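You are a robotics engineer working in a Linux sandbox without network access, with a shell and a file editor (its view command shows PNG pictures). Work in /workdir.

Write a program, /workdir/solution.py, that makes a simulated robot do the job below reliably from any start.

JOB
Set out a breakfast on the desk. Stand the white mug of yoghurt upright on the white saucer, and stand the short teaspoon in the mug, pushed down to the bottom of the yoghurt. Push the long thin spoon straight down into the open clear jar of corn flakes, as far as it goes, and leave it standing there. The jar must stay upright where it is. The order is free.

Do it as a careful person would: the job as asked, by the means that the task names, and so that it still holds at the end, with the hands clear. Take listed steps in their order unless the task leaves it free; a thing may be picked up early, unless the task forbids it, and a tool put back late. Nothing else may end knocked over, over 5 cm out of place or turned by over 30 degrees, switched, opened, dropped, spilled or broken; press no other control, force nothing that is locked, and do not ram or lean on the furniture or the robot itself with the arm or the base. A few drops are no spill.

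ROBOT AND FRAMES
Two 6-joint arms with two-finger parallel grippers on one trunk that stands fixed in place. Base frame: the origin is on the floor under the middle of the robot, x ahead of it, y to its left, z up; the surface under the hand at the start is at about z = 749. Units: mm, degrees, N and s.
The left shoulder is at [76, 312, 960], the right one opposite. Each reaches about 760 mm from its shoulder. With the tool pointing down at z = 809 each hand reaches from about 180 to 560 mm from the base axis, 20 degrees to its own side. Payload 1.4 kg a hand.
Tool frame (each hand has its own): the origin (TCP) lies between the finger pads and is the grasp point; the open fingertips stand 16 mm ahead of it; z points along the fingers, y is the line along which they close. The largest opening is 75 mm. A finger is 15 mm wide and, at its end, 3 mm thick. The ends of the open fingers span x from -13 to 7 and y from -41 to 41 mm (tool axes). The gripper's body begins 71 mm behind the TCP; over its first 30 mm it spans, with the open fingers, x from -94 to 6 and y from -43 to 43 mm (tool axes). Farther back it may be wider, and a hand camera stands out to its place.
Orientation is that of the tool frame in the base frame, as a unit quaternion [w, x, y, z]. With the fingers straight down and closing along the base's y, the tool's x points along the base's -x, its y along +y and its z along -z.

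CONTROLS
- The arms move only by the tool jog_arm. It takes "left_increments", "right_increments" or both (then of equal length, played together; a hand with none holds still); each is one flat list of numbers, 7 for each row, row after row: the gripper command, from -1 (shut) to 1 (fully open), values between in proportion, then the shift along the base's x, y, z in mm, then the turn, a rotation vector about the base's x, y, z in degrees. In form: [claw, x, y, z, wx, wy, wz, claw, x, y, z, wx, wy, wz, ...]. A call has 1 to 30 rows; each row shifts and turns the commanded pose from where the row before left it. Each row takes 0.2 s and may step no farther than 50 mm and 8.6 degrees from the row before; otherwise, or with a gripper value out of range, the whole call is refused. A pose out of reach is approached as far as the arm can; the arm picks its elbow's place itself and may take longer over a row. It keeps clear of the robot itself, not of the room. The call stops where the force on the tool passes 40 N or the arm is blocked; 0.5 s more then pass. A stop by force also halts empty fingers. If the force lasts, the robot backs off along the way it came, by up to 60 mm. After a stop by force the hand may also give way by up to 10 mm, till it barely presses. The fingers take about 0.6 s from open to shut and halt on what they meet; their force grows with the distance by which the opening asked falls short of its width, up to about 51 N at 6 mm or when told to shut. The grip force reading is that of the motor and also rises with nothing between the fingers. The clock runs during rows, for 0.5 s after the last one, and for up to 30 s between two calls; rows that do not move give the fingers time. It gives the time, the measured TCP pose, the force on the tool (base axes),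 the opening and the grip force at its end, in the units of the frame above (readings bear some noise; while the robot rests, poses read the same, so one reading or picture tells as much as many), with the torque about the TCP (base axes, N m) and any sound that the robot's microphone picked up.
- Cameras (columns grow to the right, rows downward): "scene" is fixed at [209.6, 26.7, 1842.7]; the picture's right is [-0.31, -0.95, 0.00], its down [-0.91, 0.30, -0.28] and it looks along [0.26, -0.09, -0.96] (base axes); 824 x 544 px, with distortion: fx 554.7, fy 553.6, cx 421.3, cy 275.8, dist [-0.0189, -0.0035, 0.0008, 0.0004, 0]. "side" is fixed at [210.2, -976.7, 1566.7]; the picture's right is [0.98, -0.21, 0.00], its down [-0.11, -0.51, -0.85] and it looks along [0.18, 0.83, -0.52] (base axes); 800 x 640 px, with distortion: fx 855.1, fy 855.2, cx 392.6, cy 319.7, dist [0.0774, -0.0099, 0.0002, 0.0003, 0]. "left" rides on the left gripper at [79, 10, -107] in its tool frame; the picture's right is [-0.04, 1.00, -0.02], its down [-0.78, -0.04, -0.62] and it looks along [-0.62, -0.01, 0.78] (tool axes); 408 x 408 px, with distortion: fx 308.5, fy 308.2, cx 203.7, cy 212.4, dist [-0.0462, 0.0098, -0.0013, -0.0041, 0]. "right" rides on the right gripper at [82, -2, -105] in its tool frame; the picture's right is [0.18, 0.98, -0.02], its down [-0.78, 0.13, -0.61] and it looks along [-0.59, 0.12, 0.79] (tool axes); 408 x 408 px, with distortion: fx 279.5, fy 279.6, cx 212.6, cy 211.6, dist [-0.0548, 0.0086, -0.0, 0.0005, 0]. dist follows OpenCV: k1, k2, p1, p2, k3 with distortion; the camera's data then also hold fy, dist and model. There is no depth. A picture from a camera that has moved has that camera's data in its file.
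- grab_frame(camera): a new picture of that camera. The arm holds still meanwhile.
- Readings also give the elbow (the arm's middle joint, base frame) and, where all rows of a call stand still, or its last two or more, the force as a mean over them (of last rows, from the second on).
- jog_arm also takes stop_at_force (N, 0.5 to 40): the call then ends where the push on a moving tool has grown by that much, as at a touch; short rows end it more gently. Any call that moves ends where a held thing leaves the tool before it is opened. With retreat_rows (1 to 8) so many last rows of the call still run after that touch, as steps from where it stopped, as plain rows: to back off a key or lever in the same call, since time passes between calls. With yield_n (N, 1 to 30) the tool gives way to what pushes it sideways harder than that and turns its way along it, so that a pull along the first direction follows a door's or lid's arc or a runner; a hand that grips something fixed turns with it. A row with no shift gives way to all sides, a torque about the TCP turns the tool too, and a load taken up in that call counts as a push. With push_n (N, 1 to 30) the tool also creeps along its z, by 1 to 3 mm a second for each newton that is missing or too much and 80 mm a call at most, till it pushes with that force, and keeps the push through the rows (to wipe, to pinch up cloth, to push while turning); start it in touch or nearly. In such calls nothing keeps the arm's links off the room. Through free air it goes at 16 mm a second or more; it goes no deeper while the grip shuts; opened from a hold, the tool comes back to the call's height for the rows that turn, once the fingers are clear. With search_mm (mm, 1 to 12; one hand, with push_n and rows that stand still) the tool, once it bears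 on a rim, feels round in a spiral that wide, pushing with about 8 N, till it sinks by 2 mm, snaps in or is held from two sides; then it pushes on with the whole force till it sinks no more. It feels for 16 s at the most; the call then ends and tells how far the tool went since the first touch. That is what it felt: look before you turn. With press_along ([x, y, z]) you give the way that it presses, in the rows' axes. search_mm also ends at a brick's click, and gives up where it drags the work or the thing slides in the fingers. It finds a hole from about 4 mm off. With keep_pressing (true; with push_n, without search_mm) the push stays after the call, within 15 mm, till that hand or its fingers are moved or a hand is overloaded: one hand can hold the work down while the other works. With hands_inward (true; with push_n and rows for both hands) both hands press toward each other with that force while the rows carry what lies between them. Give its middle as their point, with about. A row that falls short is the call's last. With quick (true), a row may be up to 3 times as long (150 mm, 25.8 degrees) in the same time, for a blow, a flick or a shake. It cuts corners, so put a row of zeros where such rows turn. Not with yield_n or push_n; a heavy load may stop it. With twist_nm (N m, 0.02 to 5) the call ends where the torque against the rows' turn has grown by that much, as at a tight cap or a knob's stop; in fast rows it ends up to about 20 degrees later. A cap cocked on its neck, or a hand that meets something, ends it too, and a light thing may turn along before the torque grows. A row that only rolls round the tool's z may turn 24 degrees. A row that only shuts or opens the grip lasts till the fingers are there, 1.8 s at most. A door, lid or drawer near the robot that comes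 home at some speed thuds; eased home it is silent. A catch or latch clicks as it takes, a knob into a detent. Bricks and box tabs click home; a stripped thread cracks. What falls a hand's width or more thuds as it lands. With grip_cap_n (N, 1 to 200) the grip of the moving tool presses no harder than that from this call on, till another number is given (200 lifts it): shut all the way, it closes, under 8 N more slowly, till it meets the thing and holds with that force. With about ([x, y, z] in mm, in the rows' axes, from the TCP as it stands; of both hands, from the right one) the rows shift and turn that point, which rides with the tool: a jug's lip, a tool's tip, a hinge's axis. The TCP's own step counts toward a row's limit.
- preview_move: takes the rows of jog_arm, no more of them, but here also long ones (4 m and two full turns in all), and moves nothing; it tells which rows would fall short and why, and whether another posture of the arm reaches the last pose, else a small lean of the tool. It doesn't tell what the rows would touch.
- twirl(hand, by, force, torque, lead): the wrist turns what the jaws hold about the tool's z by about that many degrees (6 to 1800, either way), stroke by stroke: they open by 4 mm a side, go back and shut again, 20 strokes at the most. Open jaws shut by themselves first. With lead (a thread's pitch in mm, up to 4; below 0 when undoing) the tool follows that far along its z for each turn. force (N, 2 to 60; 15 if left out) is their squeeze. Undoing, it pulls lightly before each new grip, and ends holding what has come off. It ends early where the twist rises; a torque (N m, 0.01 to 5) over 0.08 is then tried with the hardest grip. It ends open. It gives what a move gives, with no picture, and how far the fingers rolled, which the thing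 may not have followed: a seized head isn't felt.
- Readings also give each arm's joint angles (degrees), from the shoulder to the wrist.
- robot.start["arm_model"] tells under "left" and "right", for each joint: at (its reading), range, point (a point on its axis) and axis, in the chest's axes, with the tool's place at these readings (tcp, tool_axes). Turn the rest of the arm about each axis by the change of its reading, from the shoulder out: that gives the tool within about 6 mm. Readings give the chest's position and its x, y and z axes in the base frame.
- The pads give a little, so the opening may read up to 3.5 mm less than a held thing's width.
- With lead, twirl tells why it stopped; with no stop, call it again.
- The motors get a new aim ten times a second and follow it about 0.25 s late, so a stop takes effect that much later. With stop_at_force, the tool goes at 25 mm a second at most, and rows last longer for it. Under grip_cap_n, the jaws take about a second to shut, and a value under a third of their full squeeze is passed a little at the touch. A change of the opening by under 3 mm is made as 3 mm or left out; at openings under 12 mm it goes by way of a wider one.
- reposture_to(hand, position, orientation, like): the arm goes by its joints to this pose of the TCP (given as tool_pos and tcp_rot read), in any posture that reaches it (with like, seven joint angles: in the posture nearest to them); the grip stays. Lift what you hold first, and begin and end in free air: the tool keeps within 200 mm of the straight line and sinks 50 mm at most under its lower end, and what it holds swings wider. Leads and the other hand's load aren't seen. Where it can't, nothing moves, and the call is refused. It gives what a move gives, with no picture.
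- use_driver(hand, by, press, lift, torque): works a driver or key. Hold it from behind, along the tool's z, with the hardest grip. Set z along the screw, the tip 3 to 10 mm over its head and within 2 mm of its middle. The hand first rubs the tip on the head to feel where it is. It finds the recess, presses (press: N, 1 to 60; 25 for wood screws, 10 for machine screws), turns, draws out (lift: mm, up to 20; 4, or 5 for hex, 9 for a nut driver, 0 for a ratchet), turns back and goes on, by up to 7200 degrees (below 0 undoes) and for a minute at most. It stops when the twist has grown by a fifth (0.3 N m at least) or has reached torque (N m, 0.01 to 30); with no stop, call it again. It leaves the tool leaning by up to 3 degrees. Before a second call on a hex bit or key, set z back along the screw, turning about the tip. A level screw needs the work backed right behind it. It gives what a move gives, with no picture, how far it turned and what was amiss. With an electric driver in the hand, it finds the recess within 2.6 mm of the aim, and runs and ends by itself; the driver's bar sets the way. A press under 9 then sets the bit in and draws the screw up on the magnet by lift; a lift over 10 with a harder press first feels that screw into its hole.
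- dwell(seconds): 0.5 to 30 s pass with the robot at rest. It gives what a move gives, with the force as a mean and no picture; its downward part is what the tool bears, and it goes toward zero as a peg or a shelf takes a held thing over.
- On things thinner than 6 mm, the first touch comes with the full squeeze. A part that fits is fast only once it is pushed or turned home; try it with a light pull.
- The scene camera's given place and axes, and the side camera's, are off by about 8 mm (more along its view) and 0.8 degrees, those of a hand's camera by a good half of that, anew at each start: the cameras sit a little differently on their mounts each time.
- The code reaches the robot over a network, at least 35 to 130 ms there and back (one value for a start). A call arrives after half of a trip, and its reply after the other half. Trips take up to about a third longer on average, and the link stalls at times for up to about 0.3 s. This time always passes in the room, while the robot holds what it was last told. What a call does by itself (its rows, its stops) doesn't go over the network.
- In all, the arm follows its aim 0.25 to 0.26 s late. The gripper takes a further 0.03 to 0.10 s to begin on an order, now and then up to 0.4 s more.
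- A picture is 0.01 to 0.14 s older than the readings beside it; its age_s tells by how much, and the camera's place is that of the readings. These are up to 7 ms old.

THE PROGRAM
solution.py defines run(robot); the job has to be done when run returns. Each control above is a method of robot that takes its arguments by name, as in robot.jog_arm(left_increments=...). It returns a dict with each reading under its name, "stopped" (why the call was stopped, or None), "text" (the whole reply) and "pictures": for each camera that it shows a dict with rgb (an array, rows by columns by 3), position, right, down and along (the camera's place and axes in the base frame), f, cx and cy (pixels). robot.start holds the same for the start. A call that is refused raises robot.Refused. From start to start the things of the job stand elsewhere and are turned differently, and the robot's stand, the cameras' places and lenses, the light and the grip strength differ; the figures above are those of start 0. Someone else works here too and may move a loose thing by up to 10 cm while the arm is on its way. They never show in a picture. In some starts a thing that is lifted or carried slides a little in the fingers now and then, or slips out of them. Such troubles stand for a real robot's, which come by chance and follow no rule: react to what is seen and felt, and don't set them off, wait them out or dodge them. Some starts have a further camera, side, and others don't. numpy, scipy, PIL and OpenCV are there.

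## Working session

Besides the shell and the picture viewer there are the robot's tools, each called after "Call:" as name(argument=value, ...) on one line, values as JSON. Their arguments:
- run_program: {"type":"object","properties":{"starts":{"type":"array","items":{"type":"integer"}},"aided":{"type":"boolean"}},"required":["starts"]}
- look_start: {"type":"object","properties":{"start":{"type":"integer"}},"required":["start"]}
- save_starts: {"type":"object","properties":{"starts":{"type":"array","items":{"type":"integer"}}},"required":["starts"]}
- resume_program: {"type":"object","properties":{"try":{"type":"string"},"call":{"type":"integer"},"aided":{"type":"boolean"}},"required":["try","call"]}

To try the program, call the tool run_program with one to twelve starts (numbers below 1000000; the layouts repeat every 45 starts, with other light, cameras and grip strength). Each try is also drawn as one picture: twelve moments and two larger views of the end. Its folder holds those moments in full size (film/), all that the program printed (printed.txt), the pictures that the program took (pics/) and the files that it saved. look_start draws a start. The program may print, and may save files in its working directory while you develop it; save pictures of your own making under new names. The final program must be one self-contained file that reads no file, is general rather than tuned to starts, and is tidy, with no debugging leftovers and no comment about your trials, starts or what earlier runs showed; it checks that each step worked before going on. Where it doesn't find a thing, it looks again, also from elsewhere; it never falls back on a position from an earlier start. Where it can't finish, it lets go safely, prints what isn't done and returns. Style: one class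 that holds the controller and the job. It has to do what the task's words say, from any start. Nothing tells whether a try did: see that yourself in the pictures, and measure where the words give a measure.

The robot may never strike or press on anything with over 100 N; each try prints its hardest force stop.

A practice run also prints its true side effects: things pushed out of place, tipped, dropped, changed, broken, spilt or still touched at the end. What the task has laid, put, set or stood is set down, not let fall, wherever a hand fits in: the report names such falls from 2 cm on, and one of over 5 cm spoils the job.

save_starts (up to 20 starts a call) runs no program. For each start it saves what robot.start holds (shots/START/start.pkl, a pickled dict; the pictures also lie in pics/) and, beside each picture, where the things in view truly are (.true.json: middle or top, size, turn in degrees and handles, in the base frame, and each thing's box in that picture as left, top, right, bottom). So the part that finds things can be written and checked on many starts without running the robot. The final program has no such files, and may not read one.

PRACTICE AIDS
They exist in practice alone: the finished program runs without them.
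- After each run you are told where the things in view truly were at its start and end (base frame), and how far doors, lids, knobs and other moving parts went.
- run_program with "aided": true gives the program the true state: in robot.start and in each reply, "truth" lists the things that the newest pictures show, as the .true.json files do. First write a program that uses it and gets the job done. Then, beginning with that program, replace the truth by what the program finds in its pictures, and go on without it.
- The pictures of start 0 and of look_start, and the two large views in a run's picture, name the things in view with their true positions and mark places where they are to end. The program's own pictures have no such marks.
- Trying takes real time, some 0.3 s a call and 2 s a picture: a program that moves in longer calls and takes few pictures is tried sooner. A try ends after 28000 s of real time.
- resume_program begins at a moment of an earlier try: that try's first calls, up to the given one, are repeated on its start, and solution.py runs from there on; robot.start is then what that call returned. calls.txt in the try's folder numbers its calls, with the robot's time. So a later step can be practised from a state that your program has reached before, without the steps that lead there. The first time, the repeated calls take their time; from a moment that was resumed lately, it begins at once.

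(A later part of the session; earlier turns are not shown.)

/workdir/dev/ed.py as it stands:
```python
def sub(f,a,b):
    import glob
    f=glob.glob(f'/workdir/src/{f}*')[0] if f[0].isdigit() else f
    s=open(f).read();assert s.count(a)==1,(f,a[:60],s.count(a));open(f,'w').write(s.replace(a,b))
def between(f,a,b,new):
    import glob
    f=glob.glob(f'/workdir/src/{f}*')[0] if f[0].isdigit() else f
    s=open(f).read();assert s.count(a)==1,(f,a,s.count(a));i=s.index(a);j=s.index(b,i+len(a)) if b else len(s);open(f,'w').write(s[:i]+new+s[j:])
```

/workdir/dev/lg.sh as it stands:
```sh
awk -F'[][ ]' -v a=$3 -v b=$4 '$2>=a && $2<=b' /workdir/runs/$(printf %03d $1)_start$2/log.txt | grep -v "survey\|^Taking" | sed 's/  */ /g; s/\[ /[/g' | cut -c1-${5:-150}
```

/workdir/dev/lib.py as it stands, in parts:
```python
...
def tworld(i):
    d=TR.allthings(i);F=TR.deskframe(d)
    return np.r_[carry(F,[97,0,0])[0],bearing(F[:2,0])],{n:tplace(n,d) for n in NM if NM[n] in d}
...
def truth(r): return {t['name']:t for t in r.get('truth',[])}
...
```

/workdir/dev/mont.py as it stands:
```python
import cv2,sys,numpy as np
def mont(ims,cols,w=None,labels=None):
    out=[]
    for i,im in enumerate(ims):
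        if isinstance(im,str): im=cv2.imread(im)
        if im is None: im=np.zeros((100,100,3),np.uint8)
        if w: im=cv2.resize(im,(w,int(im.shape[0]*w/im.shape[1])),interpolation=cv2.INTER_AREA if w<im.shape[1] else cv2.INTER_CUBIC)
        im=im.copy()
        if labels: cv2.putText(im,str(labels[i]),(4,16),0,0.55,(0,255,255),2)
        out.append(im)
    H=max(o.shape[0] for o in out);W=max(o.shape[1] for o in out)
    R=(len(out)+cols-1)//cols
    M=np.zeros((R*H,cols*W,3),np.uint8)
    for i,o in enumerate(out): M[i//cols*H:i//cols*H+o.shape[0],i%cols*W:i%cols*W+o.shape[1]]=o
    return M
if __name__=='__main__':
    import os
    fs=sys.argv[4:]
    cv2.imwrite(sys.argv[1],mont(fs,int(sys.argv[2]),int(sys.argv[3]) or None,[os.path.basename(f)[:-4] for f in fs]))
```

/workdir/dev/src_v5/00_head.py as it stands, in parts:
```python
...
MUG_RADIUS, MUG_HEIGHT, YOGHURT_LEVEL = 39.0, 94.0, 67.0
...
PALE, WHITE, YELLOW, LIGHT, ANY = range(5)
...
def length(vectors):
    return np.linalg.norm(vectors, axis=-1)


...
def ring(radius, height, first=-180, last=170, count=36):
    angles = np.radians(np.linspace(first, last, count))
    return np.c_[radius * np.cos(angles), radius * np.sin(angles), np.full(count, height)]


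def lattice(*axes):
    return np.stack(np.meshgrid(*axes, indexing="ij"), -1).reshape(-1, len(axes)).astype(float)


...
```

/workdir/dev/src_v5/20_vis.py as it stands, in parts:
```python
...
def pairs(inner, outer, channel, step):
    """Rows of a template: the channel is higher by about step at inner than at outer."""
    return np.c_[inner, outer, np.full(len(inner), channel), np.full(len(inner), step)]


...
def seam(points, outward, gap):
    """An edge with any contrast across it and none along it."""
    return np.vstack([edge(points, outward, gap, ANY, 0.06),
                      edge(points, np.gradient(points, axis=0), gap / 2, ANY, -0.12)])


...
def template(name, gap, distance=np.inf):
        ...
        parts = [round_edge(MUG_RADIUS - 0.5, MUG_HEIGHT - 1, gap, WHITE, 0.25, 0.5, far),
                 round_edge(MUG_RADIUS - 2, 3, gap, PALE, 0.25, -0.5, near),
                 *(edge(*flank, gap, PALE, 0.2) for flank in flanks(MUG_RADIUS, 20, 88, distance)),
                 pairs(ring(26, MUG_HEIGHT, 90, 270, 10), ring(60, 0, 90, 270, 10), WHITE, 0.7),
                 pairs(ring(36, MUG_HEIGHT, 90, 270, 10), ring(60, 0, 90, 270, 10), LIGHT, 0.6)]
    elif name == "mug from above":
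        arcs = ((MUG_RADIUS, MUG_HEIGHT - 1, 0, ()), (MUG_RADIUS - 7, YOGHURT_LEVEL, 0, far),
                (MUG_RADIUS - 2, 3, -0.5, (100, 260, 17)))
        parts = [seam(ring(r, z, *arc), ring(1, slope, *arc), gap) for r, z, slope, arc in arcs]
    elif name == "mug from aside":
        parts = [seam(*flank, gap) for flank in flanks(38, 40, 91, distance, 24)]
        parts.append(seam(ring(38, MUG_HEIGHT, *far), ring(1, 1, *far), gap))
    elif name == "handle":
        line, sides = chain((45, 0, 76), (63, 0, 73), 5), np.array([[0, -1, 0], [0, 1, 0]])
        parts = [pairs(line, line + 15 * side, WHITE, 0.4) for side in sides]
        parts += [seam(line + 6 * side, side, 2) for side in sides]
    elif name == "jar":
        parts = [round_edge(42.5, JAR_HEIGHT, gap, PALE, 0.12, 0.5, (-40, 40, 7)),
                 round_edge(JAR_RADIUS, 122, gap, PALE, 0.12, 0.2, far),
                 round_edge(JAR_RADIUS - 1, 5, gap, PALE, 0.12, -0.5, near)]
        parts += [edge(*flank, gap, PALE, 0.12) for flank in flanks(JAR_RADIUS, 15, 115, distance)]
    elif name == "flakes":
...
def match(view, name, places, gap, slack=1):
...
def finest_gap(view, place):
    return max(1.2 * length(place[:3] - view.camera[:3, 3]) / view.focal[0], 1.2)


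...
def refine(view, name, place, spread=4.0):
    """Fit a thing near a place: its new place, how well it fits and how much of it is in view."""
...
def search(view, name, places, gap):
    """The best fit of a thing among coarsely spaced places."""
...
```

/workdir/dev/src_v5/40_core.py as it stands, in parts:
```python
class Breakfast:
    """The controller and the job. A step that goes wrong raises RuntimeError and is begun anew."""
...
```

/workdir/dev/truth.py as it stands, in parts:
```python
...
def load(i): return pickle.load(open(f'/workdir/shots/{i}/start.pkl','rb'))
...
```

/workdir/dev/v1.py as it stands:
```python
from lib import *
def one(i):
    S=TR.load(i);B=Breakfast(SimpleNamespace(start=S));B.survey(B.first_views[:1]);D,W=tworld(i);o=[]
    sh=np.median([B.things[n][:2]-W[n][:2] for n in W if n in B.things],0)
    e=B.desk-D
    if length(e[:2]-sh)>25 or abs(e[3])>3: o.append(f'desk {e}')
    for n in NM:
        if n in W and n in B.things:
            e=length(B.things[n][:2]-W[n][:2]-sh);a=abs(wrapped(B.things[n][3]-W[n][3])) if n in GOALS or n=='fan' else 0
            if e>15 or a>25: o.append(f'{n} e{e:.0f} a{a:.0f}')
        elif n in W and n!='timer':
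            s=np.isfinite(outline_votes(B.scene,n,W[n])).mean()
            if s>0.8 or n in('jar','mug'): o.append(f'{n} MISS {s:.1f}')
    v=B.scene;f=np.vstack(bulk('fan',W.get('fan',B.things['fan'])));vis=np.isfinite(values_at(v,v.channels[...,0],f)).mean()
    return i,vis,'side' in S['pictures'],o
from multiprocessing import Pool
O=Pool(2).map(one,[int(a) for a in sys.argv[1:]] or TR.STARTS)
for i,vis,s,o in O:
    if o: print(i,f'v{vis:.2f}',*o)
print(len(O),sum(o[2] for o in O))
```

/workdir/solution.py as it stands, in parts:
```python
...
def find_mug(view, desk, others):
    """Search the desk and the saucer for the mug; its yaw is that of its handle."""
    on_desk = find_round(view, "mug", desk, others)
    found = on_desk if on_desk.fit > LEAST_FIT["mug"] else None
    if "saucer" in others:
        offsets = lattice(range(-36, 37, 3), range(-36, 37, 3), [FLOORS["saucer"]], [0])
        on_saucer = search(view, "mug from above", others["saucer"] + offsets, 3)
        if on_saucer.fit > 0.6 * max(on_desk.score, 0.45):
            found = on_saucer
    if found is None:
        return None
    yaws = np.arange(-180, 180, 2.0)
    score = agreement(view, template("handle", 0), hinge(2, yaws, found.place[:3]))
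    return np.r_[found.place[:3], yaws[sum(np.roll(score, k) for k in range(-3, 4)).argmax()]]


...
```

```bash
cd /workdir/dev; export OMP_NUM_THREADS=1 OPENBLAS_NUM_THREADS=1; cat > g18.py <<'EOF'
from lib import *
import lib
O=pickle.load(open('g17.pkl','rb'));old=lib.template
far=(-90,90,19);R=MUG_RADIUS;H=MUG_HEIGHT
def S(r,z,slope,arc,gap): return seam(ring(r,z,*arc),ring(1,slope,*arc),gap)
base=lambda g:[S(R,H-1,0,(),g),S(R-7,67,0,far,g),S(R-2,3,-.5,(100,260,17),g)]
wall=lambda arc=(-70,70,19),st=.2:pairs(ring(R-2.5,H,*arc),ring(R-6,H-14,*arc),LIGHT,st)
yog=lambda arc=(-70,70,19),st=.2:pairs(ring(R-16,67,*arc),ring(R-6,H-18,*arc),LIGHT,st)
outw=lambda arc=(110,250,19),st=.2:pairs(ring(R-2.5,H,*arc),ring(R+1,H-14,*arc),LIGHT,st)
V={'base':base,
'+inner':lambda g:base(g)+[S(R-5,H,0,far,g)],
'+wall':lambda g:base(g)+[wall()],
'+wall+out':lambda g:base(g)+[wall(),outw()],
'+wall+out+yog':lambda g:base(g)+[wall(),outw(),yog()],
'+2wall+2out':lambda g:base(g)+[wall((-80,80,36)),outw((100,260,36))],
'+ridge':lambda g:base(g)+[pairs(ring(R-2.5,H),ring(R+d,H),LIGHT,.2) for d in (-8,3)],
'+inner+wall+out':lambda g:base(g)+[S(R-5,H,0,far,g),wall(),outw()],
}
def one(k):
    lib.template=lambda n,g,d=np.inf: np.vstack(V[k](g)) if n=='mug from above' else old(n,g,d)
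    E=[];F=[]
    for nm,n,v,s,d,yaw,_ in O:
        f=search(v,'mug from above',s+lattice(range(-36,37,3),range(-36,37,3),[9],[0]),3);e=(f.place-s-d)[:2]
        w=(s[:2]-v.camera[:2,3]);w/=length(w);E.append([length(e),e@w]);F.append(f.fit)
    E=np.array(E);j=np.argsort(-E[:,0])[:5]
    return f'{k} {np.percentile(E[:,0],[50,90,97])} bias {E[:,1].mean():.1f} minfit {min(F):.2f} '+' '.join(f'{O[i][0]}:{E[i,0]:.0f}' for i in j)
from multiprocessing import Pool
for o in Pool(2).imap(one,V): print(o,flush=True)
EOF
time python3 g18.py
```

```text
base [2.2 3.5 5.6] bias -1.5 minfit 0.39 041_3113:11 041_3113:10 031_1029:8 020_37:6 041_3113:6
+inner [2.  3.8 5.7] bias -0.7 minfit 0.38 041_1999:14 041_3113:6 020_37:6 020_37:6 020_37:6
+wall [2.  3.2 3.7] bias -1.2 minfit 0.37 027_28:4 020_37:4 027_31:4 027_28:4 027_27:4
+wall+out [1.9 2.9 3.7] bias -0.8 minfit 0.38 031_44:14 031_44:13 031_44:12 020_37:4 020_37:4
+wall+out+yog [ 2.   3.1 10.8] bias -0.7 minfit 0.42 031_44:13 031_44:13 031_44:12 041_3134:11 041_3134:11
+2wall+2out [1.8 2.7 3.6] bias -0.5 minfit 0.38 031_44:14 031_44:13 031_44:13 020_37:4 027_31:4
+ridge [1.8 2.8 3.8] bias -0.5 minfit 0.36 027_31:5 027_31:5 020_37:4 020_37:4 020_37:4
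+inner+wall+out [1.8 2.7 3.3] bias -0.6 minfit 0.36 020_37:5 027_31:5 020_37:4 027_26:3 027_26:3
real	1m40.656s
user	3m0.540s
sys	0m8.576s
```

```bash
cd /workdir/dev; export OMP_NUM_THREADS=1 OPENBLAS_NUM_THREADS=1; sed -n '1,9p' g18.py > g19.py; cat >> g19.py <<'EOF'
ridge=lambda ds=(-8,3),st=.2:[pairs(ring(R-2.5,H),ring(R+d,H),LIGHT,st) for d in ds]
V={'base':base,'+wall':lambda g:base(g)+[wall()],'+ridge':lambda g:base(g)+ridge(),'+ridge.1':lambda g:base(g)+ridge(st=.1),
'+inner+wall+out':lambda g:base(g)+[S(R-5,H,0,far,g),wall(),outw()],
'+inner+ridge':lambda g:base(g)+[S(R-5,H,0,far,g)]+ridge(),
'+inner+ridge.1':lambda g:base(g)+[S(R-5,H,0,far,g)]+ridge(st=.1),
'+wall+ridge':lambda g:base(g)+[wall()]+ridge(),
'+inner+wall':lambda g:base(g)+[S(R-5,H,0,far,g),wall()],
'+inner+2ridge.1':lambda g:base(g)+[S(R-5,H,0,far,g)]+2*ridge(st=.1),
}
def one(k):
    lib.template=lambda n,g,d=np.inf: np.vstack(V[k](g)) if n=='mug from above' else old(n,g,d)
    E=[];G=lattice(np.arange(-21,22,1.),np.arange(-21,22,1.),[9],[0])
    for nm,n,v,s,d,yaw,_ in O:
        P=s+G+[d[0],d[1],0,0];sc=match(v,'mug from above',P,finest_gap(v,s));e=length(G[:,:2])
        E.append([sc[e<5].max()-sc[e>7.5].max(),e[sc.argmax()]])
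    E=np.array(E);np.set_printoptions(precision=3)
    return f'{k} margins {np.sort(E[:,0])[[0,1,3,6,12,60]]} err {np.percentile(E[:,1],[50,90,100])}'
from multiprocessing import Pool
for o in Pool(2).imap(one,V): print(o,flush=True)
EOF
time python3 g19.py
```

```text
base margins [-0.04  -0.028 -0.012  0.007  0.039  0.108] err [2.236 3.606 8.544]
+wall margins [0.005 0.011 0.012 0.028 0.057 0.163] err [2.236 3.606 4.   ]
+ridge margins [0.021 0.036 0.064 0.085 0.108 0.21 ] err [2.    3.162 5.657]
+ridge.1 margins [0.013 0.023 0.076 0.093 0.13  0.217] err [2.    3.162 6.708]
+inner+wall+out margins [0.016 0.026 0.032 0.066 0.088 0.173] err [2.    3.    4.123]
+inner+ridge margins [0.025 0.043 0.058 0.083 0.11  0.188] err [2.    3.162 4.472]
+inner+ridge.1 margins [0.023 0.039 0.058 0.097 0.119 0.195] err [2.236 3.162 6.708]
+wall+ridge margins [0.044 0.053 0.088 0.115 0.153 0.243] err [2. 3. 5.]
+inner+wall margins [0.039 0.039 0.054 0.064 0.073 0.146] err [2.    3.016 4.123]
+inner+2ridge.1 margins [0.015 0.023 0.079 0.106 0.142 0.224] err [2.236 3.162 5.657]
real	0m49.357s
user	1m6.751s
sys	0m23.869s
```

```bash
cd /workdir/dev; export OMP_NUM_THREADS=1 OPENBLAS_NUM_THREADS=1; cat > e53.py <<'EOF'
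from ed import *
sub('20','''        parts = [seam(ring(r, z, *arc), ring(1, slope, *arc), gap) for r, z, slope, arc in arcs]
''','''        parts = [seam(ring(r, z, *arc), ring(1, slope, *arc), gap) for r, z, slope, arc in arcs]
        shades = ((-8, 0, ()), (3, 0, ()), (-6, -14, (-70, 70, 19)))
        parts += [pairs(ring(MUG_RADIUS - 2.5, MUG_HEIGHT, *arc),
                        ring(MUG_RADIUS + out, MUG_HEIGHT + up, *arc), LIGHT, 0.2)
                  for out, up, arc in shades]
''')
EOF
python3 e53.py; cat > g20.py <<'EOF'
from lib import *
np.set_printoptions(precision=2)
off=lattice(range(-36,37,3),range(-36,37,3),[9],[0])
R=[(f.fit,length((f.place-s-d)[:2])) for nm,n,v,s,d,yaw,_ in pickle.load(open('g17.pkl','rb')) for f in [search(v,'mug from above',s+off,3)]]
print('true',np.sort(R,0)[:6,0],np.sort(R,0)[-6:,1])
def one(i):
    S=TR.load(i);B=Breakfast(SimpleNamespace(start=S));D,W=tworld(i);v=B.first_views[0]
    s=refine(v,'saucer',np.r_[W['saucer'][:2],749,0],14).place
    return search(v,'mug from above',s+off,3).fit
from multiprocessing import Pool
print('false',np.sort(Pool(2).map(one,TR.STARTS))[-10:])
EOF
time python3 g20.py; sh lg.sh 41 3113 262 300 | cut -c1-130 | awk 'NR%2==0 || !/step/' | head -50
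```

```text
true [0.34 0.36 0.37 0.38 0.39 0.39] [3.4  3.43 3.76 4.08 4.61 4.71]
false [0.19 0.2  0.2  0.2  0.21 0.21 0.22 0.23 0.26 0.38]
[263 492s] step [-0.5 1.5 -1.1] [0.1 -0.1 0.1] z 59.0 [0.0, -1.3, -1.9] 43.7
[265 497s] mug off saucer 15.58
[265 497s] plan mug right True 28.78 [-0.3 0. -0.9] [4.8 34. 92.4]
[269 514s] step [-1.8 -0.5 -6.1] [-0.4 0.7 0.1] z 135.4 [-11.3, -3.8, -1.3] 43.4
[271 516s] step [-0.4 0.3 -2.3] [-0.1 0.2 0.2] z 139.1 [3.2, 1.3, -0.5] 43.4
[272 516s] confirm mug 0 0
[272 516s] confirm jar 33 0.86
[272 516s] confirm saucer 14 0.95
[273 516s] close look mug [-12.6 0.4 0. 0. ] 0.59 0.94
[275 519s] step [0.4 -0.3 1.1] [0.2 -0.3 -0.1] z 114.5 [5.5, 1.9, 0.4] 43.4
[277 521s] step [0.1 -0.1 2.8] [-0.1 -0. -0.1] z 110.2 [-0.2, 0.0, 0.3] 43.4
[279 523s] step [-0.9 -0.5 -2.3] [-0.2 0.2 -0.1] z 100.3 [2.4, 0.8, 0.8] 43.4
[279 523s] down -1.11
[280 525s] shut 3.5 57.6
[283 529s] step [0.1 0.9 2.4] [-0.1 -0. 0.2] z 120.9 [-3.2, -1.6, -6.5] 3.5
[284 529s] truth right [537.0, -72.0, 820.0] 163.0 1 [772.0, 867.0] model [535.3 -73.4 821.4] [-99.4 -10.8 -0. ]
[285 530s] step [-0.3 -0.6 -1.8] [-0.1 0.1 0. ] z 130.6 [1.5, 1.0, -5.6] 3.5
[287 534s] step [1.4 -0.2 0.4] [-0.4 -0.2 -0.2] z 132.8 [9.6, 4.5, -4.2] 3.5
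[288 534s] truth scene [523.0, -77.0, 832.0] 176.0 1 [784.0, 880.0] model [522.4 -80.4 833.2] [-94.1 -33.9 -0.1]
[288 534s] confirm saucer 22 0.4
[288 534s] TROUBLE the saucer is no longer where it was
[289 535s] step [-0.9 1. 10.9] [0.6 -0.7 1.1] z 143.4 [-2.8, -1.2, -4.8] 3.5
[291 538s] step [1.2 -0.8 -2.1] [-0.2 0. -0.2] z 130.4 [-9.1, -3.9, -5.7] 3.5
[292 538s] truth right [539.0, -74.0, 829.0] 162.0 1 [782.0, 877.0] model [536.6 -75. 830.9] [-99.5 -10.1 0.1]
[293 540s] step [-1.2 -1.2 -7.7] [-0.2 0.7 -0.2] z 108.2 [3.0, 0.5, -4.2] 3.5
[295 542s] step [-1.1 1. 4.5] [0.5 -0.2 0.1] z 104.6 [11.5, 4.0, 0.2] 3.5
[297 544s] step [0. 2. 5.3] [0.1 -0.4 0.3] z 104.9 [4.5, 1.9, 0.7] 3.5
[298 545s] bottom 2.23
real	1m35.121s
user	2m30.620s
sys	0m4.508s
```

```bash
cd /workdir/dev; export OMP_NUM_THREADS=1 OPENBLAS_NUM_THREADS=1; python3 - <<'EOF'
from ed import *
sub('25','on_saucer.fit > 0.6 * max(on_desk.score, 0.45)','on_saucer.fit > max(0.5 * on_desk.score, 0.25)')
EOF
cat final.py; python3 final.py; python3 -m pyflakes ../solution.py 2>&1 | head; python3 - <<'EOF'
import ast,re
s=open('/workdir/solution.py').read();t=ast.parse(s)
names=[n.name for n in ast.walk(t) if isinstance(n,ast.FunctionDef)]+re.findall(r'\b[A-Z][A-Z_]{2,}\b',s)
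print('unused',sorted({n for n in names if len(re.findall(r'\b'+n+r'\b',s))<2}))
print([l for l in s.splitlines() if re.search(r'note|open\(|truth|print\(',l)])
EOF
tail -n 28 ../solution.py; time python3 v1.py 3042 3043 3088 3010 3113 1057 $(seq 3060 3145) | grep -v -E "^[0-9]+ v[0-9.]+( (fan|timer) e[0-9]+ a[0-9]+)+$"
```

```text
import glob,re
parts=[open(f).read().strip('\n') for f in sorted(glob.glob('/workdir/src/*.py'))]+['def run(robot):\n    Breakfast(robot).run()']
s='\n\n\n'.join(parts)+'\n'
s=s.replace('    def note(self, *words):\n        pass\n\n','')
s=re.sub(r'(?m)^ +self\.note\(.*\n','',s);s=re.sub(r'(?m)^ +self\.view\(hand\)\n','',s)
assert 'note' not in s and max(map(len,s.split('\n')))<=100 and '\n\n\n\n' not in s
open('/workdir/solution.py','w').write(s);print(s.count('\n'),'lines')
1432 lines
python3.13: No module named pyflakes
unused ['INTER_LINEAR', 'MORPH_ELLIPSE', 'MORPH_TOPHAT', 'TM_CCOEFF_NORMED', 'TM_CCORR', '__init__']
['                print(f"Taking a new look: {trouble}")', '                print(f"Not done: the {name} has not been brought to the {GOALS[name]}.")']
        """What to work on: the teaspoon waits for the mug, and what keeps failing waits a while."""
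        todo = [name for name in GOALS
                if name not in self.done and self.setbacks[name] < MOST_SETBACKS]
        ready = [name for name in todo if GOALS[name] not in todo]
        return min(ready, key=lambda name: self.setbacks[name] // 3, default=None)

    def run(self):
        self.survey(self.first_views[:1])
        for rounds_left in range(MOST_ROUNDS, 0, -1):
            name = None
            try:
                if self.held:
                    self.put_back()
                self.look()
                name = self.next_thing()
                if name is None or rounds_left <= 3:
                    break
                self.advance(name)
            except (RuntimeError, ValueError, cv2.error, self.robot.Refused) as trouble:
                self.setbacks[name] += 1
                print(f"Taking a new look: {trouble}")
        for name in GOALS:
            if name not in self.done:
                print(f"Not done: the {name} has not been brought to the {GOALS[name]}.")


def run(robot):
    Breakfast(robot).run()multiprocessing.pool.RemoteTraceback: 
"""
Traceback (most recent call last):
  File "/workdir/dev/v1.py", line 3, in one
    S=TR.load(i);B=Breakfast(SimpleNamespace(start=S));B.survey(B.first_views[:1]);D,W=tworld(i);o=[]
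                                                                                       ~~~~~~^^^
  File "/workdir/dev/lib.py", line 17, in tworld
    d=TR.allthings(i);F=TR.deskframe(d)
  File "/workdir/dev/truth.py", line 33, in allthings
    d=allthings1(i)
  File "/workdir/dev/truth.py", line 44, in allthings1
    d.update({t['name']:t for t in things(i,c)})
                                   ~~~~~~^^^^^
  File "/workdir/dev/truth.py", line 31, in things
    def things(i,c='scene'): return json.load(open(f'/workdir/shots/{i}/pics/000_{c}.true.json'))['things']
                                              ~~~~^^^^^^^^^^^^^^^^^^^^^^^^^^^^^^^^^^^^^^^^^^^^^^
FileNotFoundError: [Errno 2] No such file or directory: '/workdir/shots/3065/pics/000_left.true.json'
"""

The above exception was the direct cause of the following exception:

Traceback (most recent call last):
  File "/workdir/dev/v1.py", line 17, in <module>
    O=Pool(2).map(one,[int(a) for a in sys.argv[1:]] or TR.STARTS)
FileNotFoundError: [Errno 2] No such file or directory: '/workdir/shots/3065/pics/000_left.true.json'

real	4m47.688s
user	8m44.482s
sys	0m20.127s
```

```bash
cd /workdir/dev; export OMP_NUM_THREADS=1 OPENBLAS_NUM_THREADS=1; ls ../shots/3065 ../shots/3065/pics; grep -n STARTS truth.py; python3 - <<'EOF'
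from lib import *
from collections import Counter
al=sorted(int(os.path.basename(d)) for d in glob.glob('/workdir/shots/*'))
print(len(al),Counter(tuple(sorted(TR.load(i)['pictures'])) for i in al if os.path.exists(f'/workdir/shots/{i}/start.pkl')))
print('left out',[i for i in al if i not in TR.STARTS], 'absent',[i for i in range(3000,3146) if i not in al])
EOF
```

```text
../shots/3065:
pics
start.pkl

../shots/3065/pics:
000_left.json
000_left.png
000_right.json
000_right.png
000_scene.json
000_scene.png
000_side.json
000_side.png
29:STARTS=sorted(int(f.split('/')[3]) for f in glob.glob('/workdir/shots/*/pics/000_scene.true.json'))
34:    for j in STARTS:
251 Counter({('left', 'right', 'scene', 'side'): 251})
left out [23, 25, 68, 70, 1013, 1015, 1040, 3065] absent [3038, 3040, 3083, 3085, 3128, 3130]
```

```bash
cd /workdir/dev; export OMP_NUM_THREADS=1 OPENBLAS_NUM_THREADS=1; python3 v1.py 3042 3043 3010 1057 $(python3 -c "import truth;print(*[i for i in truth.STARTS if i>=3050])") | grep -v -E "^[0-9]+ v[0-9.]+( (fan|timer) e[0-9]+ a[0-9]+)+$"; python3 -c "
import random;random.seed(7);L=list(range(45));random.shuffle(L);S=[45*random.randrange(100,22000)+l for l in L]
for k in range(0,45,10): print(S[k:k+10],L[k:k+10])"; cp ../solution.py final_a.py
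```

```text
3058 v0.93 desk [ -5.5 -58.1  -6.   -0.5]
3084 v1.00 mug e5 a152 fan e15 a11
3094 v1.00 desk [-19.1 -20.1  -4.   -0.6] fan e28 a7
3134 v0.95 desk [  4.7   1.7 -10.    5.2]
3144 v1.00 desk [-0.5 35.5 -2.  -0.8]
95 95
[553611, 148171, 812174, 97080, 836695, 92428, 917246, 308176, 736494, 788577] [21, 31, 14, 15, 10, 43, 11, 16, 24, 42]
[635032, 467724, 691046, 867923, 672705, 537704, 446509, 370812, 269586, 364432] [37, 39, 26, 8, 0, 44, 19, 12, 36, 22]
[125217, 851525, 447228, 778906, 734564, 510992, 666343, 429082, 902468, 112440] [27, 35, 18, 1, 29, 17, 28, 7, 38, 30]
[178593, 759380, 621047, 247738, 508892, 228640, 725513, 626316, 62314, 989824] [33, 5, 2, 13, 32, 40, 23, 6, 34, 4]
[118938, 827456, 849445, 467109, 506045] [3, 41, 25, 9, 20]
```

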